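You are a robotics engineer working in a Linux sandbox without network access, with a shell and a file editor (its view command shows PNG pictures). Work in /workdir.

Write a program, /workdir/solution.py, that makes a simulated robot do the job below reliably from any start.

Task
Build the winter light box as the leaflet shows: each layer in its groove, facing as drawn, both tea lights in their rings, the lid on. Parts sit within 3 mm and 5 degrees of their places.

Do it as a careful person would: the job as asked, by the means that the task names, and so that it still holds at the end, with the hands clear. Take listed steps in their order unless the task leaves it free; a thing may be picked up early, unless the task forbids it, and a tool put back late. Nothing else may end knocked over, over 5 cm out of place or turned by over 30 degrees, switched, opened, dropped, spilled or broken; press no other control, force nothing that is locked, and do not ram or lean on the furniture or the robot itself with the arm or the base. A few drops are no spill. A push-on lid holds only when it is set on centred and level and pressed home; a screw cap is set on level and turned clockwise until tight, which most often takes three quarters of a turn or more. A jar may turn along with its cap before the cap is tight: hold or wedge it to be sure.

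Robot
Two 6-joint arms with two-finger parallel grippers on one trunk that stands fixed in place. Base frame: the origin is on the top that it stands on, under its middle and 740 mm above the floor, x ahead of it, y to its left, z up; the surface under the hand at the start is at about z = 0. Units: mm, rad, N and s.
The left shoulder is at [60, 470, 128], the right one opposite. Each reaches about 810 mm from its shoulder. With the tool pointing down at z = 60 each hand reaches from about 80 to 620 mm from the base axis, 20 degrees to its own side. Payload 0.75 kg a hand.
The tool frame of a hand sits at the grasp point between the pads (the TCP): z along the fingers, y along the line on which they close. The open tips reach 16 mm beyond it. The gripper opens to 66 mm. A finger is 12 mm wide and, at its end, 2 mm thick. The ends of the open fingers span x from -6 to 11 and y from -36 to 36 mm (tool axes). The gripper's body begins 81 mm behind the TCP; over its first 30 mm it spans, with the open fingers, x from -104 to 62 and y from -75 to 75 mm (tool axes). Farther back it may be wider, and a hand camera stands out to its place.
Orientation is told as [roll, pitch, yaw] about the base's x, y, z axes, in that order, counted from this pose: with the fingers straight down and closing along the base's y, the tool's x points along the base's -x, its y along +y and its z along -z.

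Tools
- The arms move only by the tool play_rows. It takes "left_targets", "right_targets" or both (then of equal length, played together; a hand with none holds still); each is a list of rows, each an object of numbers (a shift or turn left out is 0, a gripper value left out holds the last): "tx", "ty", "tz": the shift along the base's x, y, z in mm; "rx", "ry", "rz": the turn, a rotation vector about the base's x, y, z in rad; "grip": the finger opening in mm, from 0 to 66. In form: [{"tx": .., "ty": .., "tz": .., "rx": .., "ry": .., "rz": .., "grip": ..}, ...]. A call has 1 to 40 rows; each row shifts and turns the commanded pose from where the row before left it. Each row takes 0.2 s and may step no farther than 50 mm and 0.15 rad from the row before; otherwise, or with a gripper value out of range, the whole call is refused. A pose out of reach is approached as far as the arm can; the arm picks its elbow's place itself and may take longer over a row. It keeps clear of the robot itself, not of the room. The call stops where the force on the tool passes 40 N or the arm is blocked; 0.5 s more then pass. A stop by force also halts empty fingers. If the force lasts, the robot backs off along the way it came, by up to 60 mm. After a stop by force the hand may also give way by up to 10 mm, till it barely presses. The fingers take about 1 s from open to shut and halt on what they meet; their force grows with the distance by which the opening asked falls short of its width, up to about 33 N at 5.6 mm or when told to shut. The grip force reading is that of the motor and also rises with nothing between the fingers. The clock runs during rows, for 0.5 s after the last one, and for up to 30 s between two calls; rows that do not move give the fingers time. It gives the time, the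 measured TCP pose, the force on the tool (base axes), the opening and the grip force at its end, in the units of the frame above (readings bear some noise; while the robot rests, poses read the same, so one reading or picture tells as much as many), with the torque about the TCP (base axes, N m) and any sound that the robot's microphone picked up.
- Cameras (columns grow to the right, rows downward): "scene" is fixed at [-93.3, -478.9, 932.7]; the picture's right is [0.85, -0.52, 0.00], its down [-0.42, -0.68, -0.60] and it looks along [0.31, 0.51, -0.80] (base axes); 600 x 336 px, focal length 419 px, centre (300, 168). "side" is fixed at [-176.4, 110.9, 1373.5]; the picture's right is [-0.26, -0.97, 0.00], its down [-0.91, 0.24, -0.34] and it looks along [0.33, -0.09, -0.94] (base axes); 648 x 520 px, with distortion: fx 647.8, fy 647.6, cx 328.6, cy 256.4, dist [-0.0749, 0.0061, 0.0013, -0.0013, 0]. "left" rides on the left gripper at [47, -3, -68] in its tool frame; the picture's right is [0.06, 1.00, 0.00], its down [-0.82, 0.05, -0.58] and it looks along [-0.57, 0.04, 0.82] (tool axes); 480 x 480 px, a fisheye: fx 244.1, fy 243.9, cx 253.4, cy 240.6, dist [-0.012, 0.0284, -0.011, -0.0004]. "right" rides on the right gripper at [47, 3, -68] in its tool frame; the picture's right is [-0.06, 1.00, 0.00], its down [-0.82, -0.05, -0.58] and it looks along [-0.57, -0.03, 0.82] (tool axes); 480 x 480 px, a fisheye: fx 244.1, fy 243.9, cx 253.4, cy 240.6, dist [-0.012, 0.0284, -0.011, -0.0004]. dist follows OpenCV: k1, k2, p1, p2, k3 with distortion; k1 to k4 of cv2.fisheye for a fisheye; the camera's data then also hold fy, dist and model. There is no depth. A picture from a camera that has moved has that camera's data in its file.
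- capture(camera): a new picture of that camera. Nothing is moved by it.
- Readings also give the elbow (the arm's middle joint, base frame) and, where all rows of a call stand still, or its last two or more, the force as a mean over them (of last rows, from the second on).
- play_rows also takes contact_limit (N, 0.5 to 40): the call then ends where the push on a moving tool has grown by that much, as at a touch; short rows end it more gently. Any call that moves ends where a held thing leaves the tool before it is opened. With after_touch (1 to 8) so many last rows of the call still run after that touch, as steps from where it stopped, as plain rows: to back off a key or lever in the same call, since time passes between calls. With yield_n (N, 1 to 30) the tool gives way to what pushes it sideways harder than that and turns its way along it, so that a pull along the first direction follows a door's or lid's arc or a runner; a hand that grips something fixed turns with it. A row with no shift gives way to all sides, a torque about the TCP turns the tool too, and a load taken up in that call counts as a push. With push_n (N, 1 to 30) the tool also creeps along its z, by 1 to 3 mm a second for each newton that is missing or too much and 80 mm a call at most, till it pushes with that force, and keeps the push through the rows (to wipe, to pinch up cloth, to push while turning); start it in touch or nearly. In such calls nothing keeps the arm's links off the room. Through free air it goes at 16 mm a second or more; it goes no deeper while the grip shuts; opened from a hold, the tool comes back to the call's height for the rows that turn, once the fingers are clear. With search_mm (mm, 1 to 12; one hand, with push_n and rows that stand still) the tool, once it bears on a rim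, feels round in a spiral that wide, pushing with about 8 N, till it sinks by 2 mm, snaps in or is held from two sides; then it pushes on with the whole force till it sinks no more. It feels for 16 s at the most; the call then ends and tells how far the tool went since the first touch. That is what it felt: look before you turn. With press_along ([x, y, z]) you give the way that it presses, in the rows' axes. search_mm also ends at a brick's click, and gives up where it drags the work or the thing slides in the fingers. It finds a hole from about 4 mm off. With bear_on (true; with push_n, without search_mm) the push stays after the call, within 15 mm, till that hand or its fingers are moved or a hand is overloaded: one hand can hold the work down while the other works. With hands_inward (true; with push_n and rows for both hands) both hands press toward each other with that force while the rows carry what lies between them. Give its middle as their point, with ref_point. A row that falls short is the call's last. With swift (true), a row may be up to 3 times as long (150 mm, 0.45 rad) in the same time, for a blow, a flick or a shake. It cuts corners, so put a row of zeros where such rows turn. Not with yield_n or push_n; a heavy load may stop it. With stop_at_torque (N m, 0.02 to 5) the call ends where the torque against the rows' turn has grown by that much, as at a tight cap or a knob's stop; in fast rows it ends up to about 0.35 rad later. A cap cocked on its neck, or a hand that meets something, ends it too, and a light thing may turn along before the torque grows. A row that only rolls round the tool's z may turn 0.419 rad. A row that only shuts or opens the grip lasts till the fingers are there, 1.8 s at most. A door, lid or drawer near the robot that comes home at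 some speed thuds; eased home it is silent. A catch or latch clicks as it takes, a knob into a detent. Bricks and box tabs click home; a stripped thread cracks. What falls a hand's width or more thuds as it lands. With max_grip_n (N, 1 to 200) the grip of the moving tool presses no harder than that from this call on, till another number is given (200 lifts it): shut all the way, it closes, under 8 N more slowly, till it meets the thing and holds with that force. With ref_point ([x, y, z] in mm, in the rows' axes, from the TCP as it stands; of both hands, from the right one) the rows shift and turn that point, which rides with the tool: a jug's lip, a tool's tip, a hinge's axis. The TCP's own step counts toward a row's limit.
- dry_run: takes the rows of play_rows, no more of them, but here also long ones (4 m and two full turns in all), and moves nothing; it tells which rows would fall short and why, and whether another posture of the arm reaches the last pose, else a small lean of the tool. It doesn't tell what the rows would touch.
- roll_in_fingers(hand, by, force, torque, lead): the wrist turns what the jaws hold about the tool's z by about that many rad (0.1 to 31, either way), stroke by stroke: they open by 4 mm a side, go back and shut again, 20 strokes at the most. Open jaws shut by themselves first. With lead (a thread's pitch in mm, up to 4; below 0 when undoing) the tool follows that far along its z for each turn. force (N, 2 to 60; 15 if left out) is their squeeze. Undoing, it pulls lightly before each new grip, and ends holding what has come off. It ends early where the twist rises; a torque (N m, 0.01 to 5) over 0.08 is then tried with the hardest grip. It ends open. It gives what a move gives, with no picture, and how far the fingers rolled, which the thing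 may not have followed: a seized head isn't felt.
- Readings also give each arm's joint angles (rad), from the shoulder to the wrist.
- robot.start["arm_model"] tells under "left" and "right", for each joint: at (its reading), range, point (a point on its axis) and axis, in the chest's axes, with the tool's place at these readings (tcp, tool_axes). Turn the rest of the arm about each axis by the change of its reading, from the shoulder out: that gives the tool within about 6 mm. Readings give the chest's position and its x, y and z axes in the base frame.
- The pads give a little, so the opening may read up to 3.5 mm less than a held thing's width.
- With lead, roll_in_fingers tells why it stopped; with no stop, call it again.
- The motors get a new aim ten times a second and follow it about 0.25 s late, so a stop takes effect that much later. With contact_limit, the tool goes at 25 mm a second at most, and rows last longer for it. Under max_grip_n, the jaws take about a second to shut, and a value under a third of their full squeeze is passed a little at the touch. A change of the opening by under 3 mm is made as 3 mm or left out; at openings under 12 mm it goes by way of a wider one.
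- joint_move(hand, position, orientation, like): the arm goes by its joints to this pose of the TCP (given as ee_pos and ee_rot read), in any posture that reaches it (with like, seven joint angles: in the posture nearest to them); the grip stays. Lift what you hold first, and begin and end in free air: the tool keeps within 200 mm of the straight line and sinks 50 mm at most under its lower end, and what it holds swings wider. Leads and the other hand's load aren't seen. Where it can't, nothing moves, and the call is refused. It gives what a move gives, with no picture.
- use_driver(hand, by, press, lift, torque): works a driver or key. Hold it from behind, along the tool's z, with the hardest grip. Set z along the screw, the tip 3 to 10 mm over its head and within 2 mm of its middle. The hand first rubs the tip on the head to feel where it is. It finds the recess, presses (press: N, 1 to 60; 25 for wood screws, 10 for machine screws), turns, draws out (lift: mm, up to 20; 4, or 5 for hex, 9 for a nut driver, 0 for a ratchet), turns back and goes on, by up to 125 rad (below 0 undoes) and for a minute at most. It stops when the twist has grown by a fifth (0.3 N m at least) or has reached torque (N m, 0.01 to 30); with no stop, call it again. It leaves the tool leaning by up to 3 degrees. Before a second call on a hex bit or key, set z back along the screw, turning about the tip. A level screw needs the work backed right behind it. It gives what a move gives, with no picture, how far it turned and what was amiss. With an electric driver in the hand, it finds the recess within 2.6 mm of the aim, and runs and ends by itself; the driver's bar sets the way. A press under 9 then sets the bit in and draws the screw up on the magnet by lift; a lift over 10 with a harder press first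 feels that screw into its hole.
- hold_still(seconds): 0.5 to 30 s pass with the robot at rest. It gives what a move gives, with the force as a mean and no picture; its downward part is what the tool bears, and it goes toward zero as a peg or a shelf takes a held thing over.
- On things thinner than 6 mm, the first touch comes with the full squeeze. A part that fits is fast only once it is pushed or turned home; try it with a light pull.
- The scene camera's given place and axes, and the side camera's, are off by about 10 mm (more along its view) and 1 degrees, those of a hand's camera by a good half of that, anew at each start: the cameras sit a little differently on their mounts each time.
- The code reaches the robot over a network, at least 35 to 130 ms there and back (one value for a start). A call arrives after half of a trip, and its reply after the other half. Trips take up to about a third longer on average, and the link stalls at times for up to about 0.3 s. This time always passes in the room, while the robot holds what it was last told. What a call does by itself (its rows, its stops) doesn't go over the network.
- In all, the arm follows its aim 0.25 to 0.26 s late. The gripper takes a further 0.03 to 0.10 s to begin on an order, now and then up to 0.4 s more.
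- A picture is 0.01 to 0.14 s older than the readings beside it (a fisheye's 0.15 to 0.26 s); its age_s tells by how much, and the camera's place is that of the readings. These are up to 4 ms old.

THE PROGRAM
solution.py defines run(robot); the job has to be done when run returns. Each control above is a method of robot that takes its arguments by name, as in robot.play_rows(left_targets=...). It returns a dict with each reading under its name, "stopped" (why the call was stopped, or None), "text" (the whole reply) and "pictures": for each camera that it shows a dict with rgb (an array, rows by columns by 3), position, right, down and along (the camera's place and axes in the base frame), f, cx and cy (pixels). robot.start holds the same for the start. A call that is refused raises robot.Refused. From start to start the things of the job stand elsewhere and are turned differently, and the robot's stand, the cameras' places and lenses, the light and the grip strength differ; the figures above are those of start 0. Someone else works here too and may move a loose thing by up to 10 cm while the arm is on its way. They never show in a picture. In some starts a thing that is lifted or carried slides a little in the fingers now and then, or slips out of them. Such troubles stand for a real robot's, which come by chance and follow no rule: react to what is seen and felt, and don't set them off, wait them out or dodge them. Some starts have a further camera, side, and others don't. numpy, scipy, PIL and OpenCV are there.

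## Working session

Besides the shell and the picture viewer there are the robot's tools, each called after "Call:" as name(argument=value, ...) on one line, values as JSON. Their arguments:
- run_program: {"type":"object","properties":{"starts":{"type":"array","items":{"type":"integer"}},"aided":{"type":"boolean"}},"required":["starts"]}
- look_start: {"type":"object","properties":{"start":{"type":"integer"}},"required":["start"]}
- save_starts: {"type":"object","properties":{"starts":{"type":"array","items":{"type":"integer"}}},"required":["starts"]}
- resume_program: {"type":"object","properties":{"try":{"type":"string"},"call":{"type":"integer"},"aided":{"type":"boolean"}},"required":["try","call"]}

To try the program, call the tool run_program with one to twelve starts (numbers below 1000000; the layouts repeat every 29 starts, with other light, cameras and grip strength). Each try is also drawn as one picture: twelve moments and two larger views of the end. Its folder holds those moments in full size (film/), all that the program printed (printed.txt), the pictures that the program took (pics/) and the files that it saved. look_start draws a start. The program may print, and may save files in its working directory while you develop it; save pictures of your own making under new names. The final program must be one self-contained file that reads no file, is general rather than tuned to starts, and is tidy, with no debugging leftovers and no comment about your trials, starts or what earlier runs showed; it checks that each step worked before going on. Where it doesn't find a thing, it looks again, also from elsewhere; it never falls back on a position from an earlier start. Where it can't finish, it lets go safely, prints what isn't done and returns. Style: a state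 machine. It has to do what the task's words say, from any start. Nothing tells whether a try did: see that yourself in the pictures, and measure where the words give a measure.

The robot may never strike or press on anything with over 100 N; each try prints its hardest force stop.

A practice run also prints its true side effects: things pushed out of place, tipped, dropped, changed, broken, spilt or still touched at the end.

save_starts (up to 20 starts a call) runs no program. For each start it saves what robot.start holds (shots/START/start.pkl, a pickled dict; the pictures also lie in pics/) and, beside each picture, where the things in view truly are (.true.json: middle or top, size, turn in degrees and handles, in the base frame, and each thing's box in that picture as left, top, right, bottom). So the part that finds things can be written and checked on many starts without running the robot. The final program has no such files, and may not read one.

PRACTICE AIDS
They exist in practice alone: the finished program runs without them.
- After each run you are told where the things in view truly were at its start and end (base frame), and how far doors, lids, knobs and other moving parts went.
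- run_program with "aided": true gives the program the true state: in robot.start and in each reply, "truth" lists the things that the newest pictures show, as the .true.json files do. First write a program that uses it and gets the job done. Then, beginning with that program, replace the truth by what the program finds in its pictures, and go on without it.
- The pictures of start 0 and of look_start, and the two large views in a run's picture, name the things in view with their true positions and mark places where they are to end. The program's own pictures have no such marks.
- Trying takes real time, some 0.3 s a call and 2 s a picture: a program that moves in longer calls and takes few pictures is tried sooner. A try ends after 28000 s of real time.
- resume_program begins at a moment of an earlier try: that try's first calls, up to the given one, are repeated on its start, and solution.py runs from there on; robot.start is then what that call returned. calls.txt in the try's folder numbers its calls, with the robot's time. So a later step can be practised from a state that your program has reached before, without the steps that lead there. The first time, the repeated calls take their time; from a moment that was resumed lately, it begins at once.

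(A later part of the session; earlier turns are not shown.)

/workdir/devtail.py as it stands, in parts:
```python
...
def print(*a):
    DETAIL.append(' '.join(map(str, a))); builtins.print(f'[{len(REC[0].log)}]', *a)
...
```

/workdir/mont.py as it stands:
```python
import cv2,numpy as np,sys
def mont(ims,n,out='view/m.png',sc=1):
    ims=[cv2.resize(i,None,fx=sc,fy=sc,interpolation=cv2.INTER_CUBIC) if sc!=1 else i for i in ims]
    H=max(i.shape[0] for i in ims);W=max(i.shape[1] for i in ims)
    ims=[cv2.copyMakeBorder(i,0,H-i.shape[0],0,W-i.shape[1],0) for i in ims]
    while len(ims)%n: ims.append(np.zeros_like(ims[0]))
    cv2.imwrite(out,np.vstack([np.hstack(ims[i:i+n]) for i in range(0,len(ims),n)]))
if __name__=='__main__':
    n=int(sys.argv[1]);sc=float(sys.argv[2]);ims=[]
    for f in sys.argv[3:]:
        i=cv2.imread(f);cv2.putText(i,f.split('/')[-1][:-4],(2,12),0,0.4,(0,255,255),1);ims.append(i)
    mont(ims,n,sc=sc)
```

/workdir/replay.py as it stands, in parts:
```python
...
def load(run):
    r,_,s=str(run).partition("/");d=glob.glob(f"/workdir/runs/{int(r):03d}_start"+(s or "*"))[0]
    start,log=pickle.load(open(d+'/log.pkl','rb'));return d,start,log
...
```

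```bash
cd /workdir && cat > tr.py <<'E'
"""tr.py RUN/START a b name... : truth of things + hand readings for calls a..b"""
import sys
from replay import *
d,start,log=load(sys.argv[1]);a,b=int(sys.argv[2]),int(sys.argv[3])
for i in range(a,b+1):
    n,k,o=log[i-1]
    if n=='capture': continue
    h='left' if 'left_targets' in k else 'right';rows=k[h+'_targets']
    sh=np.round([sum(r.get(c,0) for r in rows) for c in('tx','ty','tz')],1)
    print(i,h[0],len(rows),'cmd',sh,'pos',o[h+'_ee_pos'],'rot',o[h+'_ee_rot'],'F',o[h+'_contact_force'],'op',o[h+'_opening'],'|',[(t['name'].split()[0],[round(v) for v in t['centre']],t['yaw'],t.get('tilt')) for t in o.get('truth',[]) if any(x in t['name'] for x in sys.argv[4:])])
E
python tr.py 12/11 215 222 board teal; python tr.py 12/0 234 241 board green;  python tr.py 12/0 440 446 board oval; grep -A9 "call 23[0-9] " runs/012_start0/detail.txt | sed -n 1,8p | cut -c1-170; sed -n '/look#29[0-9]/,/look#324/p' runs/012_start0/detail.txt | cut -c1-170;  python tr.py 12/0 308 323 grooved brown
```

```text
215 l 3 cmd [0 0 0] pos [327.2, 109.8, 137.1] rot [0.005, -0.457, -1.503] F [-1.0, 1.4, 2.9] op 32.0 | [('teal', [327, 79, 52], -90.0, 0), ('beige', [317, -121, 11], -90.0, 0)]
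217 l 5 cmd [ -5.2  -1.9 -22.6] pos [322.0, 107.3, 116.2] rot [0.033, -0.454, -1.532] F [1.2, -0.6, 3.6] op 32.0 | [('teal', [327, 79, 52], -90.0, 0), ('beige', [317, -121, 11], -90.0, 0)]
219 l 8 cmd [ -2.7  -2.7 -14.2] pos [318.6, 104.4, 101.6] rot [0.065, -0.456, -1.534] F [2.2, -0.4, 4.3] op 32.0 | [('teal', [327, 79, 52], -90.0, 0), ('beige', [317, -121, 11], -90.0, 0)]
220 l 3 cmd [0 0 0] pos [319.8, 105.1, 101.3] rot [0.073, -0.452, -1.534] F [1.5, -0.3, 5.0] op 2.1 | [('teal', [324, 80, 52], -90.0, 2), ('beige', [316, -120, 11], -90.0, 0)]
221 l 15 cmd [  8.2   3.7 126.1] pos [323.1, 104.9, 213.0] rot [0.065, -0.447, -1.518] F [0.8, -0.1, -5.9] op 1.8 | [('teal', [326, 78, 164], -90.0, 3), ('beige', [313, -119, 11], -90.0, 0)]
234 r 3 cmd [0 0 0] pos [276.0, -198.9, 137.1] rot [-0.016, -0.473, 1.6] F [1.9, 0.4, 2.3] op 31.9 | [('green', [278, -170, 52], -90.0, 0), ('beige', [268, 30, 11], -90.0, 0)]
236 r 5 cmd [ -2.6   0.  -21.5] pos [274.0, -198.2, 116.3] rot [-0.054, -0.469, 1.593] F [1.8, -0.7, 2.9] op 31.9 | [('green', [278, -170, 52], -90.0, 0), ('beige', [268, 30, 11], -90.0, 0)]
238 r 8 cmd [ -3.6  -1.2 -15.5] pos [269.6, -199.8, 101.5] rot [-0.075, -0.475, 1.599] F [1.1, 0.5, 5.3] op 31.9 | [('green', [278, -170, 52], -90.0, 0), ('beige', [268, 30, 11], -90.0, 0)]
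239 r 3 cmd [0 0 0] pos [272.3, -199.7, 101.5] rot [-0.09, -0.473, 1.604] F [3.3, 0.8, 2.7] op 1.9 | [('green', [275, -170, 52], -90.0, 2), ('beige', [267, 30, 11], -90.0, 0)]
240 r 15 cmd [  2.1   0.9 122.2] pos [269.1, -199.0, 211.6] rot [-0.08, -0.47, 1.606] F [0.1, 0.9, -5.7] op 1.9 | [('green', [273, -175, 154], -92.0, 9), ('beige', [264, 28, 11], -91.0, 0)]
441 r 5 cmd [ -7.8  -2.3 -20.3] pos [320.0, -183.4, 119.3] rot [-0.054, -0.166, 1.588] F [8.1, 6.3, 0.7] op 31.6 | [('red', [322, -172, 52], -90.0, 0), ('beige', [263, 28, 11], -91.0, 0)]
443 r 9 cmd [ -3.   -0.4 -24.5] pos [317.1, -184.9, 101.1] rot [-0.065, -0.162, 1.563] F [1.6, 0.6, 5.4] op 31.6 | [('red', [322, -172, 52], -90.0, 0), ('beige', [263, 28, 11], -91.0, 0)]
444 r 3 cmd [0 0 0] pos [317.8, -185.3, 100.7] rot [-0.068, -0.162, 1.566] F [1.7, -1.2, 3.8] op 1.9 | [('red', [320, -173, 52], -91.0, 2), ('beige', [263, 28, 11], -91.0, 0)]
445 r 14 cmd [  5.2  -0.9 122.4] pos [318.1, -183.6, 211.4] rot [-0.066, -0.16, 1.564] F [-1.3, -0.8, -5.3] op 1.9 | [('red', [321, -171, 163], -92.0, 3), ('beige', [260, 27, 11], -91.0, 0)]
== approach green layer call 230 t=369.6 open [31.6, 66.0]
   look#235 | r 1.5,0.1 k0.92/154 c0.69/112 p0.63/142 | c 2.1 -0.5 0.3 dp -1.7 0.9 -0.0 -0.2 -2.1 -1.4
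   look#237 | r 1.0,0.2 k0.83/134 c0.47/94 p0.53/152 | c 2.7 -0.9 0.7 dp -1.2 -0.4 -0.1 0.3 -1.5 -0.2
   plan right cost 10.2 seat [-32.   0.  60.] tool z [-0.01  0.47 -0.88] x [ 0.03 -0.88 -0.47]
== grasp green layer call 238 t=388.6 open [31.6, 31.9]
   look#241 | r 6.6,0.5 k0.97/146 c0.85/201 p0.87/125 | c 2.3 -0.4 -0.2 dp 0.5 -5.4 -3.8 -4.8 -0.5 -0.5
== carry green layer call 241 t=393.8 open [31.6, 1.9]
   look#244 | r 1.5,0.3 k0.92/144 c0.84/296 p0.79/135 | c 0.8 -1.3 -0.6 dp 0.7 -3.6 -3.1 -3.9 -0.6 -0.8
   look#292 | l 3.5,0.5 k0.98/131 c0.93/338 p0.81/130 | c 1.3 0.9 0.1 dp -0.1 3.6 1.4 1.0 -0.0 0.1
   look#297 | l 0.5,0.1 k1.00/118 c0.91/318 p0.77/133 | r 5.2,0.4 k0.97/137 c0.83/243 p0.94/142 | c 1.1 0.9 0.1 dp 0.1 -3.8 -2.0 -0.7 0.0 -0.1
== align brown layer call 297 t=485.8 open [1.9, 65.7]
   look#300 | l 0.3,0.1 k1.00/115 c0.90/322 p0.79/132 | r 1.2,0.2 k0.97/146 c0.83/238 p0.88/143 | c 1.2 1.3 0.1 dp 0.1 1.5 0.3 0.2 0.0 0.1
      stage z 100.8 miss [-0.4  0.  -1.5] [-0.8  0.  -1.7] [-0.7 -0.1 -1.6] OK
== insert brown layer call 300 t=488.4 open [1.9, 65.7]
   look#303 | l 0.6,0.1 k0.98/113 c0.94/311 p0.81/129 | r 0.4,0.1 k0.97/146 c0.85/230 p0.90/143 | c 1.3 1.3 0.1 dp 0.1 0.2 -0.1 -0.1 0.0 0.1
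      stage z 91.8 miss [-0.9 -2.   0.4] [-1.8 -2.   1.4] [-1.5 -1.5  0.9] 
   look#306 | l 0.4,0.1 k0.97/112 c0.91/310 p0.80/129 | r 0.3,0.1 k0.97/145 c0.81/228 p0.87/146 | c 1.4 1.4 0.1 dp 0.0 -1.3 -0.0 -0.0 0.1 -0.0
      stage z 91.8 miss [ 0.4 -1.9 -0.7] [-0.2 -1.9 -0.2] [-0.1 -1.6 -0.4] 
   look#309 | l 0.2,0.1 k1.00/113 c0.92/313 p0.75/126 | r 0.3,0.0 k0.97/147 c0.87/231 p0.93/141 | c 1.2 2.0 -0.2 dp -0.0 1.1 0.3 0.3 0.1 0.0
      stage z 91.8 miss [ 0.3  2.  -0.1] [ 0.7  2.  -1.6] [ 0.5  1.2 -0.8] 
   look#312 | l 0.8,0.1 k0.97/116 c0.93/316 p0.77/128 | r 0.2,0.0 k0.97/146 c0.84/230 p0.89/142 | c 1.2 2.2 -0.2 dp -0.0 -0.0 0.0 0.1 0.2 0.1
      stage z 91.8 miss [0.3 1.9 0.4] [ 1.2  1.9 -0.6] [ 0.9  1.4 -0.1] 
   look#315 | l 1.0,0.1 k0.97/115 c0.95/314 p0.78/124 | r 0.2,0.0 k0.97/145 c0.82/224 p0.87/134 | c 1.2 1.5 -0.1 dp -0.1 0.1 -0.2 -0.3 0.3 0.1
      stage z 82.3 miss [ 0.3 -0.9  1.5] [ 0.7 -0.9  3.3] [0.6 0.  2.4] 
   look#318 | l 1.2,0.2 k0.98/112 c0.95/314 p0.79/124 | r 0.1,0.0 k0.97/145 c0.84/222 p0.91/130 | c 1.3 1.2 -0.1 dp -0.1 -0.1 0.2 -0.1 0.3 0.1
      stage z 82.3 miss [ 0.3 -0.6  1.3] [ 0.6 -0.6  2.8] [0.7 0.2 2.1] OK
   look#321 | l 1.0,0.1 k0.97/103 c0.51/302 p0.73/122 | r 0.7,0.1 k0.97/146 c0.36/200 p0.91/116 | c 4.0 -7.5 -0.0 dp -0.3 -4.4 3.7 -7.7 0.5 -0.1
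      stage z 63.0 miss [ 0.7 -7.2  6.5] [ 0.4 -5.5 26.7] [ 0.   4.3 15.8] 
Setback in INSERT: the brown layer has snagged
== recover brown layer call 321 t=506.9 open [1.9, 65.7]
== align brown layer call 322 t=509.7 open [1.9, 65.7]
   look#325 | l 1.4,0.2 k0.99/117 c0.91/335 p0.77/127 | r 0.3,0.1 k0.97/145 c0.84/218 p0.93/147 | c 4.3 -13.8 -0.4 dp 0.0 -2.2 -0.2 -0.4 0.1 -0.2
      stage z 100.8 miss [1.4 5.3 1.1] [2.1 5.3 2. ] [1.3 5.8 1.6] 
   look#328 | l 0.7,0.1 k0.97/119 c0.90/322 p0.74/124 | r 0.2,0.0 k0.97/146 c0.89/221 p0.91/148 | c 4.3 -13.9 -0.4 dp 0.1 0.1 0.2 -0.1 0.0 -0.1
      stage z 100.8 miss [-0.3  0.1  0.6] [0.6 0.1 1.2] [0.  0.4 0.9] OK
== insert brown layer call 328 t=514.8 open [1.9, 65.7]
   look#331 | l 0.5,0.1 k0.98/115 c0.90/308 p0.75/123 | r 0.4,0.1 k0.97/147 c0.86/206 p0.90/149 | c 4.3 -14.1 -0.4 dp 0.1 0.3 -0.2 0.2 -0.1 -0.1
      stage z 91.8 miss [-0.5  0.2 -0.9] [-0.4  0.2 -1.8] [-0.5 -0.3 -1.4] OK
   look#334 | l 0.3,0.0 k0.98/107 c0.92/301 p0.78/119 | r 0.2,0.0 k0.99/146 c0.88/204 p0.88/145 | c 4.3 -14.1 -0.3 dp 0.1 -0.0 0.1 0.0 0.0 -0.1
      stage z 82.3 miss [-0.3 -0.3  3. ] [-1.1 -0.3  2.6] [-0.6 -0.5  2.8] 
   look#337 | l 0.3,0.1 k0.96/106 c0.91/287 p0.80/119 | r 0.1,0.0 k0.98/147 c0.89/199 p0.87/112 | c 4.2 -14.1 -0.4 dp 0.1 0.0 -0.1 -0.0 0.0 -0.2
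      stage z 82.3 miss [ 0.5 -0.4 -3. ] [ 0.4 -0.4 -2.7] [ 0.4 -0.3 -2.8] OK
   look#340 | l 0.9,0.1 k1.00/91 c0.90/239 p0.86/113 | r 0.2,0.1 k0.97/146 c0.84/207 p0.82/85 | c 3.8 -13.4 -0.7 dp -0.1 0.2 -0.1 0.3 0.2 -0.3
      stage z 63.0 miss [ 0.   1.4 -3.3] [ 0.6  1.4 -4.8] [ 0.5  0.6 -4. ] 
   look#343 | l 0.9,0.1 k0.97/90 c0.90/242 p0.78/111 | r 0.2,0.0 k0.97/147 c0.86/208 p0.84/87 | c 3.8 -13.5 -0.7 dp 0.1 -0.0 -0.0 -0.0 0.0 -0.2
      stage z 63.0 miss [-0.3  0.5 -2.8] [-0.   0.5 -3.7] [-0.1  0.  -3.3] 
   look#346 | l 0.8,0.1 k0.99/94 c0.90/252 p0.80/114 | r 0.1,0.0 k0.97/146 c0.84/207 p0.85/91 | c 3.8 -13.4 -0.6 dp 0.1 0.1 -0.0 0.1 -0.1 -0.1
      stage z 63.0 miss [-0.4  0.7  0.3] [-0.4  0.7  0.1] [-0.3  0.5  0.2] OK
   look#349 | l 1.0,0.1 k0.99/75 c0.94/202 p0.00/0 | r 0.2,0.0 k0.97/146 c0.80/200 p0.00/0 | c 3.6 -13.8 -0.4
      stage z 31.0 miss [0.4 0.2 3.5] [0.5 0.2 3.7] [0.6 0.3 3.6] 
   look#352 | l 0.8,0.1 k0.99/72 c0.91/199 p0.00/0 | r 0.1,0.0 k0.97/146 c0.83/200 p0.00/0 | c 3.7 -14.0 -0.3
      stage z 31.0 miss [ 0.9  0.4 -0.9] [ 0.9  0.4 -0.2] [ 0.7  0.8 -0.5] OK
   look#355 | l 0.1,0.0 k1.00/54 c0.85/170 p0.00/0 | r 0.2,0.0 k0.97/146 c0.76/235 p0.00/0 | c 2.9 -14.5 -0.0
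      stage z 0.5 miss [ 0.5 -0.6  1.8] [-0.3 -0.6  3. ] [0.2 0.  2.4] 
   look#358 | l 0.5,0.1 k1.00/53 c0.88/173 p0.00/0 | r 0.1,0.0 k0.97/146 c0.76/238 p0.00/0 | c 3.0 -14.9 -0.1
      stage z 0.5 miss [ 0.7 -0.4  1.7] [ 0.2 -0.4  2.5] [0.3 0.1 2.1] 
   look#361 | l 0.4,0.0 k1.00/53 c0.85/173 p0.00/0 | r 0.1,0.0 k0.97/146 c0.81/237 p0.00/0 | c 3.2 -15.6 0.0
      stage z 0.5 miss [0.5 0.2 1.3] [0.  0.2 1.3] [0.3 0.2 1.3] OK
== release brown layer call 361 t=547.0 open [1.9, 65.7]
== check brown layer call 364 t=553.1 open [7.8, 65.7]
   look#366 | l 0.7,0.0 k0.97/68 c0.94/191 p0.90/73 | r 0.2,0.0 k0.97/147 c0.80/240 p0.95/43 | c 4.1 -16.3 -0.4 dp 0.6 -0.9 0.7 -0.5 0.8 -0.1
   SITS brown layer False [-0.5  0.2 -2.7  0.2  0.7  0. ]
   look#369 | l 0.5,0.0 k0.98/82 c0.92/225 p0.96/78 | r 0.2,0.0 k0.98/147 c0.86/240 p0.95/44 | c 4.2 -16.4 -0.4 dp 0.6 -1.1 0.6 -0.5 0.8 -0.1
   SITS brown layer False [-0.6  0.1 -2.8  0.2  0.7  0. ]
Setback in CHECK: the brown layer does not sit right
== recover brown layer call 369 t=555.7 open [7.8, 65.7]
   SITS brown layer False [-0.6  0.1 -2.8  0.2  0.7  0. ]
== approach brown layer call 370 t=558.5 open [7.8, 65.7]
   look#375 | r 2.4,0.3 k0.93/55 c0.83/249 p0.97/73 | c 3.2 -17.2 -0.7 dp -0.6 -0.6 0.8 0.0 -0.8 -0.4
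   SITS brown layer True [-0.1  0.2 -1.9  0.1  0.  -0. ]
   plan right cost 24.4 seat [-45.   0.  60.] tool z [-0.    0.47 -0.88] x [ 0.01 -0.88 -0.47]
== approach white layer call 375 t=571.2 open [7.8, 31.6]
   look#381 | l 3.8,0.7 k0.99/260 c0.82/125 p0.93/155 | c 3.7 -18.0 -0.6 dp -0.1 0.2 0.2 -0.2 -0.0 0.1
   look#383 | l 0.6,0.1 k0.98/255 c0.81/113 p0.80/184 | c 3.9 -18.1 -0.5 dp -0.1 0.4 0.2 -0.0 0.1 -0.1
   plan left cost 10.3 seat [-58.   0.  60.] tool z [ 0.   -0.47 -0.88] x [-0.01  0.88 -0.47]
== grasp white layer call 384 t=592.2 open [31.6, 31.6]
   look#387 | l 1.7,0.3 k0.97/251 c0.91/103 p0.78/135 | c 3.8 -17.5 -0.6 dp -0.0 2.7 0.1 1.6 0.1 0.1
== carry white layer call 387 t=597.5 open [1.9, 31.6]
   look#390 | l 0.6,0.1 k0.98/109 c0.91/298 p0.86/131 | c 4.5 -16.9 -0.4 dp -0.1 0.0 1.3 -0.8 0.1 0.1
   look#395 | l 0.7,0.1 k0.99/108 c0.92/295 p0.86/133 | r 3.1,0.2 k0.97/150 c0.85/242 p0.93/137 | c 4.1 -16.7 -0.4 dp 0.1 -3.2 -2.0 -0.4 0.0 -0.1
== align white layer call 395 t=615.2 open [1.9, 65.7]
   look#398 | l 0.7,0.1 k1.00/104 c0.92/292 p0.87/130 | r 0.6,0.1 k0.97/152 c0.88/238 p0.94/141 | c 4.2 -16.5 -0.4 dp 0.1 0.1 0.2 -0.1 0.0 -0.1
      stage z 100.8 miss [ 0.5  0.4 -1.3] [-0.   0.4 -1.7] [ 0.1  0.2 -1.5] OK
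== insert white layer call 398 t=617.6 open [1.9, 65.7]
   look#401 | l 0.6,0.2 k0.96/103 c0.96/293 p0.86/127 | r 0.2,0.0 k0.98/161 c0.89/232 p0.76/145 | c 4.3 -16.6 -0.4 dp 0.2 0.6 -0.9 -0.0 -0.1 -0.1
      stage z 91.8 miss [-0.8  0.9  0.4] [-0.7  0.9  0.5] [-0.5  0.9  0.4] OK
   look#404 | l 0.5,0.1 k1.00/94 c0.92/287 p0.90/124 | r 0.3,0.1 k0.99/160 c0.85/229 p0.83/135 | c 4.3 -16.5 -0.4 dp -0.1 -0.4 1.1 0.1 0.2 -0.2
      stage z 82.3 miss [-0.5 -0.9  2.3] [ 0.2 -0.9  2. ] [ 0.1 -1.   2.1] OK
   look#407 | l 0.7,0.1 k0.98/83 c0.94/253 p0.87/109 | r 0.1,0.1 k0.98/161 c0.87/229 p0.89/88 | c 4.3 -16.3 -0.4 dp -0.0 -0.0 0.3 0.0 0.1 -0.1
      stage z 63.0 miss [ 0.3  0.2 -0.5] [ 0.1  0.2 -0. ] [-0.1  0.4 -0.3] OK
   look#410 | l 0.9,0.1 k1.00/71 c0.91/184 p0.00/0 | r 0.4,0.0 k0.98/161 c0.85/231 p0.00/0 | c 4.0 -16.7 -0.3
      stage z 31.0 miss [ 0.1  0.  -0.6] [-0.5  0.  -0.6] [-0.4 -0.  -0.6] OK
   look#413 | l 0.4,0.1 k1.00/35 c0.80/163 p0.00/0 | r 0.1,0.0 k0.98/161 c0.87/247 p0.00/0 | c 4.0 -16.6 -0.3
      stage z 0.5 miss [ 0.2 -0.5  1.1] [ 0.5 -0.5  0.7] [ 0.5 -0.7  0.9] OK
== release white layer call 413 t=635.5 open [1.9, 65.7]
== check white layer call 416 t=641.7 open [7.8, 65.7]
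   look#418 | l 1.0,0.0 k0.99/71 c0.92/199 p0.92/88 | r 0.3,0.0 k0.98/161 c0.87/246 p0.98/41 | c 4.3 -17.0 -0.2 dp -0.1 0.6 -1.2 0.0 0.1 -0.0
   SITS white layer True [ 0.2 -0.   0.4  0.1  0.2  0. ]
== approach red layer call 418 t=641.7 open [7.8, 65.7]
   look#423 | r 5.2,0.3 k0.96/241 c0.78/82 p0.95/150 | c 4.3 -17.0 -0.2 dp -0.3 -0.6 -0.1 0.2 -0.3 0.0
   look#425 | r 1.4,0.2 k0.95/239 c0.85/52 p0.73/133 | c 4.4 -17.4 -0.0 dp -0.2 13.0 -4.9 0.5 -3.0 -1.6
Setback in APPROACH: the red layer is not where it was
== recover red layer call 425 t=657.3 open [7.8, 31.6]
== approach red layer call 426 t=659.6 open [7.8, 31.6]
   look#428 | r 2.9,0.3 k0.92/219 c0.86/35 p0.61/153 | c 4.2 -17.2 -0.4 dp -0.6 -1.5 -0.3 -0.0 -0.3 -0.0
   look#430 | r 1.1,0.1 k0.94/216 c0.88/23 p0.42/161 | c 4.0 -17.0 -0.2 dp -0.9 -3.2 0.2 0.3 -1.5 0.2
   find red layer [ 329.  -170.1   52.5]
Setback in APPROACH: the red layer is not where it was
== recover red layer call 430 t=663.2 open [7.8, 31.6]
== approach red layer call 431 t=665.6 open [7.8, 31.6]
   look#434 | r 4.8,0.2 k0.97/237 c0.79/127 p0.94/174 | c 4.3 -17.1 -0.4 dp 0.1 -0.4 0.1 -0.1 0.0 -0.1
   look#436 | r 0.5,0.1 k0.94/211 c0.76/82 p0.84/179 | c 4.3 -17.4 -0.3 dp 0.6 16.2 -1.2 -0.1 -0.2 -0.2
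Setback in APPROACH: the red layer is not where it was
== recover red layer call 436 t=671.4 open [7.8, 31.6]
== approach red layer call 437 t=673.8 open [7.8, 31.6]
   look#440 | r 1.8,0.3 k0.95/257 c0.80/50 p0.71/105 | c 4.4 -17.1 -0.1 dp -1.5 -0.1 -0.2 0.0 -2.2 0.2
   look#442 | r 1.2,0.1 k0.92/243 c0.73/48 p0.56/159 | c 4.2 -17.1 -0.2 dp -0.3 1.0 -0.3 0.1 -0.9 -1.4
   plan right cost 11.3 seat [-71.   0.  60.] tool z [-0.    0.17 -0.98] x [ 0.01 -0.98 -0.17]
== grasp red layer call 443 t=682.8 open [7.8, 31.6]
   look#446 | r 6.2,0.5 k0.87/137 c0.73/169 p0.68/79 | c 3.9 -17.5 -0.2 dp 0.4 0.8 3.2 2.8 -0.4 0.2
== carry red layer call 446 t=687.8 open [7.8, 1.9]
   look#449 | r 8.3,0.9 k0.90/96 c0.80/228 p0.73/74 | c 3.7 -17.4 -0.7 dp 0.1 0.9 1.5 0.6 -0.3 0.2
   look#454 | r 1.1,0.2 k0.91/82 c0.84/188 p0.73/82 | l 3.9,0.9 k0.95/82 c0.97/227 p0.75/153 | c 4.1 -17.1 -0.6 dp 0.4 -13.7 -2.3 -3.8 -0.2 -0.5
== align red layer call 454 t=703.1 open [66.0, 1.9]
   look#457 | r 1.1,0.3 k0.96/82 c0.89/224 p0.80/86 | l 0.6,0.2 k0.93/71 c0.97/221 p0.87/153 | c 4.2 -17.1 -0.5 dp 0.2 -2.9 0.3 0.2 -0.2 -0.2
      stage z 100.8 miss [ 1.6 -2.3  0.6] [ 1.4 -2.3  0.9] [ 1.8 -2.2  0.8] 
   look#460 | r 0.8,0.1 k0.97/89 c0.87/236 p0.84/85 | l 0.5,0.1 k0.75/69 c0.97/220 p0.86/157 | c 4.5 -16.9 -0.4 dp 0.2 0.0 -0.2 0.3 -0.1 -0.2
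      stage z 100.8 miss [-0.6  1.1  1.1] [-0.1  1.1 -0.4] [-0.   0.3  0.3] OK
== insert red layer call 460 t=709.0 open [66.0, 1.9]
   look#463 | r 1.1,0.1 k0.99/80 c0.91/207 p0.87/83 | l 0.7,0.1 k0.90/70 c0.96/219 p0.89/150 | c 4.6 -17.3 -0.4 dp 0.4 -1.6 -0.4 -0.0 -0.0 -0.3
      stage z 91.8 miss [-0.2 -0.1 -1.7] [ 0.4 -0.1 -2.1] [ 0.1 -0.3 -1.9] OK
   look#466 | r 0.9,0.1 k0.97/74 c0.90/195 p0.86/84 | l 0.5,0.0 k0.97/70 c0.96/219 p0.82/140 | c 4.6 -17.3 -0.2 dp 0.2 0.1 0.1 0.2 0.1 -0.3
      stage z 82.3 miss [0.7 0.8 1. ] [0.3 0.8 0.4] [0.4 0.5 0.7] OK
   look#469 | r 0.8,0.1 k0.96/54 c0.93/139 p0.87/83 | l 0.7,0.1 k0.99/83 c0.97/210 p0.86/103 | c 4.3 -18.5 0.2 dp 0.2 -0.1 0.0 -0.2 0.1 -0.3
      stage z 63.0 miss [ 0.9 -1.2 -1.5] [-0.7 -1.2 -0.5] [ 0.1 -0.7 -1. ] OK
   look#472 | r 0.5,0.2 k0.95/43 c0.95/118 p0.00/0 | l 0.4,0.0 k0.89/93 c0.94/242 p0.00/0 | c 3.6 -17.9 -0.3
      stage z 31.0 miss [-0.4  0.4  0.8] [0.2 0.4 0.5] [0.2 0.2 0.6] OK
   look#475 | r 1.1,0.2 k0.83/36 c0.90/103 p0.00/0 | l 0.3,0.1 k0.71/95 c0.83/264 p0.00/0 | c 3.9 -18.2 -0.2
      stage z 0.5 miss [ 0.2  0.3 -0.2] [0.4 0.3 0.1] [ 0.5  0.5 -0.1] OK
== release red layer call 475 t=727.2 open [66.0, 1.9]
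== check red layer call 478 t=733.4 open [66.0, 7.8]
   look#480 | r 1.3,0.1 k0.91/47 c0.91/131 p0.89/136 | l 0.5,0.1 k0.87/95 c0.92/261 p0.98/62 | c 4.9 -17.5 0.1 dp 1.2 -0.5 0.9 0.1 0.0 -0.1
   SITS red layer True [ 0.2  0.5  0.1  0.  -0.1 -0. ]
== approach lid call 480 t=733.4 open [66.0, 7.8]
   look#488 | r 5.7,0.4 k0.93/71 c0.60/113 p0.97/173 | c 5.1 -16.4 -0.2 dp -2.0 0.3 0.3 -0.0 -0.4 -0.1
   look#490 | r 1.2,0.1 k0.91/56 c0.88/85 p0.93/157 | c 4.6 -17.6 -0.7 dp 0.8 0.1 -0.7 -0.1 -0.0 0.0
   plan right cost 4.4 seat [-32.   0.  97.] tool z [ 0.04  0.17 -0.98] x [-0.25 -0.95 -0.17]
== grasp lid call 491 t=759.7 open [66.0, 45.6]
   look#494 | r 0.7,0.0 k0.88/51 c0.73/73 p0.98/121 | c 4.2 -18.0 -0.8 dp 0.2 0.7 0.2 0.1 -0.2 0.0
== carry lid call 494 t=763.3 open [66.0, 20.5]
   look#497 | r 1.2,0.2 k0.93/46 c0.00/0 p1.00/121 | c 4.2 -18.0 -0.8 dp 0.1 -0.1 0.1 -0.1 -0.2 -0.0
   look#501 | r 1.5,0.0 k1.00/34 c0.00/0 p1.00/118 | l 3.3,0.3 k0.99/130 c0.89/231 p0.82/227 | c 4.5 -18.8 0.0 dp 0.1 -0.0 -0.0 -0.1 -0.2 -0.0
== align lid call 501 t=778.2 open [66.0, 20.5]
   look#504 | r 0.4,0.0 k0.96/48 c0.00/0 p1.00/121 | l 0.8,0.2 k0.98/125 c0.90/145 p0.85/245 | c 4.5 -18.9 0.1 dp 0.1 -0.0 0.0 -0.0 -0.1 -0.0
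      stage z 13.5 miss [-0.8  1.4  0.3] [-0.8  0.5  0.3] [0.5 1.4 0.1] [0.5 0.5 0.1] 
   look#507 | r 0.8,0.1 k0.98/46 c0.00/0 p1.00/121 | l 0.6,0.1 k0.99/124 c0.91/144 p0.89/238 | c 4.4 -18.9 0.1 dp 0.1 -0.0 0.0 0.0 -0.1 -0.0
      stage z 13.5 miss [-0.8  0.9 -0.2] [-0.8  0.8 -0.7] [-0.6  0.9 -0.1] [-0.6  0.8 -0.6] 
   look#510 | r 0.6,0.0 k1.00/47 c0.00/0 p0.99/121 | l 0.3,0.1 k0.99/125 c0.89/154 p0.88/234 | c 4.5 -18.8 0.1 dp 0.1 -0.0 0.0 -0.0 -0.1 -0.0
      stage z 13.5 miss [-0.9 -0.4  0.3] [-0.9 -0.4 -0.3] [-0.9 -0.4  0.3] [-0.9 -0.4 -0.2] 
   look#513 | r 0.5,0.1 k0.98/48 c0.00/0 p1.00/121 | l 0.3,0.1 k0.99/126 c0.85/143 p0.90/238 | c 4.5 -18.7 0.1 dp 0.1 -0.0 -0.0 -0.0 -0.0 0.0
      stage z 13.5 miss [ 0.7  0.9 -0.2] [0.7 1.2 0.2] [0.2 0.9 0.4] [0.2 1.2 0.9] 
   look#516 | r 0.8,0.1 k0.98/49 c0.00/0 p1.00/121 | l 0.3,0.1 k0.99/129 c0.88/168 p0.84/242 | c 4.5 -18.6 0.1 dp 0.1 -0.0 -0.0 0.0 -0.1 -0.0
      stage z 13.5 miss [ 1.2 -0.5  0.1] [ 1.2 -0.4  0.3] [ 1.  -0.5  0.2] [ 1.  -0.4  0.4] 
   look#519 | r 0.5,0.0 k0.98/50 c0.00/0 p1.00/121 | l 0.3,0.1 k0.98/128 c0.88/165 p0.89/235 | c 4.5 -18.7 0.1 dp 0.1 -0.0 0.0 -0.0 -0.0 0.0
      stage z 13.5 miss [ 0.6 -0.1  0.2] [0.6 0.  0.3] [ 0.4 -0.1  0.3] [0.4 0.  0.4] OK
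== insert lid call 519 t=791.9 open [66.0, 20.5]
   look#522 | r 0.9,0.1 k0.98/53 c0.00/0 p0.98/120 | l 0.7,0.1 k0.99/127 c0.89/141 p0.87/241 | c 4.5 -18.6 0.1 dp 0.4 -0.4 0.1 -1.1 -0.9 -0.3
      stage z 5.0 miss [-0.6  1.3  3.8] [-0.6  1.1  5.4] [-0.3  1.3  1.8] [-0.3  1.1  3.4] 
Setback in INSERT: the lid has snagged
== recover lid call 522 t=794.6 open [66.0, 20.5]
== align lid call 523 t=797.1 open [66.0, 20.5]
   look#526 | r 0.9,0.1 k0.95/44 c0.00/0 p0.97/120 | l 1.0,0.1 k0.99/130 c0.89/149 p0.89/235 | c 3.3 -20.5 0.2 dp 0.4 -0.2 0.1 -0.6 -1.1 -0.0
      stage z 13.5 miss [0.2 3.6 2.6] [0.2 2.7 2.5] [1.5 3.6 2.1] [1.5 2.7 2. ] 
   look#529 | r 0.3,0.2 k1.00/44 c0.00/0 p0.98/119 | l 0.3,0.0 k0.99/129 c0.91/148 p0.88/243 | c 3.3 -20.6 0.2 dp 0.5 -0.1 0.0 -0.3 -1.1 0.0
      stage z 13.5 miss [ 0.7  1.1 -0.8] [ 0.7  1.3 -0.5] [ 0.4  1.1 -0.6] [ 0.4  1.3 -0.4] 
   look#532 | r 0.3,0.1 k1.00/45 c0.00/0 p0.97/120 | l 0.2,0.0 k0.99/129 c0.91/172 p0.90/234 | c 3.2 -20.5 0.1 dp 0.5 -0.1 -0.0 -0.3 -1.2 -0.0
      stage z 13.5 miss [ 0.1 -0.8  0.4] [ 0.1 -0.5  0.1] [-0.2 -0.8  1. ] [-0.2 -0.5  0.6] OK
== insert lid call 532 t=803.4 open [66.0, 20.5]
   look#535 | r 0.5,0.1 k1.00/49 c0.00/0 p0.98/120 | l 0.2,0.0 k0.99/127 c0.89/142 p0.86/237 | c 3.2 -20.6 0.2 dp 0.5 -0.1 -0.0 -0.3 -1.1 0.0
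      stage z 5.0 miss [0.1 0.7 1.9] [0.1 0.9 2. ] [-0.2  0.7  2.8] [-0.2  0.9  2.9] 
   look#538 | r 0.1,0.1 k0.98/49 c0.00/0 p0.98/120 | l 0.1,0.0 k0.99/127 c0.90/140 p0.88/238 | c 3.2 -20.6 0.2 dp 0.5 -0.1 0.0 -0.3 -1.1 0.0
      stage z 5.0 miss [-0.1 -0.1 -1.2] [-0.1  0.1 -1. ] [-0.4 -0.1 -0.4] [-0.4  0.1 -0.2] OK
   look#541 | r 0.3,0.1 k0.97/60 c0.00/0 p0.97/120 | l 0.2,0.0 k0.99/126 c0.86/139 p0.89/233 | c 3.2 -21.2 0.2 dp 0.5 -0.0 0.0 -0.1 -1.0 -0.0
      stage z -0.5 miss [-0.4  0.   0.7] [-0.4  0.1  0.6] [-0.4  0.   1. ] [-0.4  0.1  0.9] OK
== release lid call 541 t=810.5 open [66.0, 20.5]
== check lid call 544 t=817.3 open [66.0, 40.3]
   look#546 | r 0.6,0.2 k0.98/178 c0.00/0 p0.93/171 | l 0.6,0.1 k0.99/127 c0.87/138 p0.99/233 | c 3.1 -21.3 0.2 dp -0.2 -0.5 -0.1 -0.1 0.0 0.1
   SITS lid True [-0.4  0.   0.3  0.1  0.1  0.1]
== inspect  call 546 t=817.3 open [66.0, 40.3]
   look#553 | l 3.1,0.9 k0.97/332 c0.84/99 p0.00/0 | r 7.1,0.9 k0.91/341 c0.84/88 p0.00/0 | c 2.5 -21.5 0.2
The light box is built.
cpu 128 t 842
310 l 4 cmd [-1.2  1.5 -3.8] pos [175.1, 64.2, 204.7] rot [-0.03, -0.593, -1.539] F [1.3, -7.0, 0.9] op 1.9 | [('brown', [177, 35, 152], -90.0, 4), ('grooved', [221, 30, 57], -91.0, 0)]
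313 l 6 cmd [ -0.9  -2.2 -15.8] pos [175.5, 62.9, 197.5] rot [-0.024, -0.609, -1.543] F [1.0, -1.3, 5.2] op 1.9 | [('brown', [177, 33, 145], -91.0, 5), ('grooved', [221, 30, 57], -91.0, 0)]
316 l 4 cmd [-0.9 -4.1  3.6] pos [175.6, 62.6, 197.1] rot [-0.025, -0.607, -1.545] F [-3.5, 8.9, -1.2] op 1.9 | [('brown', [177, 32, 144], -91.0, 5), ('grooved', [221, 29, 57], -91.0, 0)]
319 l 10 cmd [ -0.8  -8.5 -19.5] pos [177.2, 52.2, 189.3] rot [-0.01, -0.552, -1.554] F [-1.8, 9.6, 7.3] op 1.9 | [('brown', [179, 20, 139], -91.0, 9), ('grooved', [224, 14, 57], -91.0, 0)]
322 l 6 cmd [ 2.6  0.4 49.5] pos [175.4, 51.0, 216.4] rot [-0.014, -0.527, -1.569] F [0.2, -1.2, -5.5] op 1.9 | [('brown', [178, 20, 166], -91.0, 8), ('grooved', [224, 14, 57], -91.0, 0)]
323 l 9 cmd [ -1.4  -3.1 -11.1] pos [176.6, 50.8, 214.2] rot [-0.023, -0.462, -1.553] F [-2.7, 8.2, -4.0] op 1.9 | [('brown', [181, 23, 162], -90.0, 5), ('grooved', [224, 14, 57], -91.0, 0)]
```

```bash
cd /workdir && python replay.py 12/0 own show=237,306,318,442 > /tmp/o.txt; tail -2 /tmp/o.txt | cut -c1-150
```

```text
   look#440 | r 1.7,0.3 k0.94/247 c0.80/50 p0.77/87 | c 4.4 -17.1 -0.1 dp -0.2 -0.2 -0.1 -0.2 -1.9 1.1
DIVERGED at 441 capture ['camera'] play_rows ['right_targets']
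```

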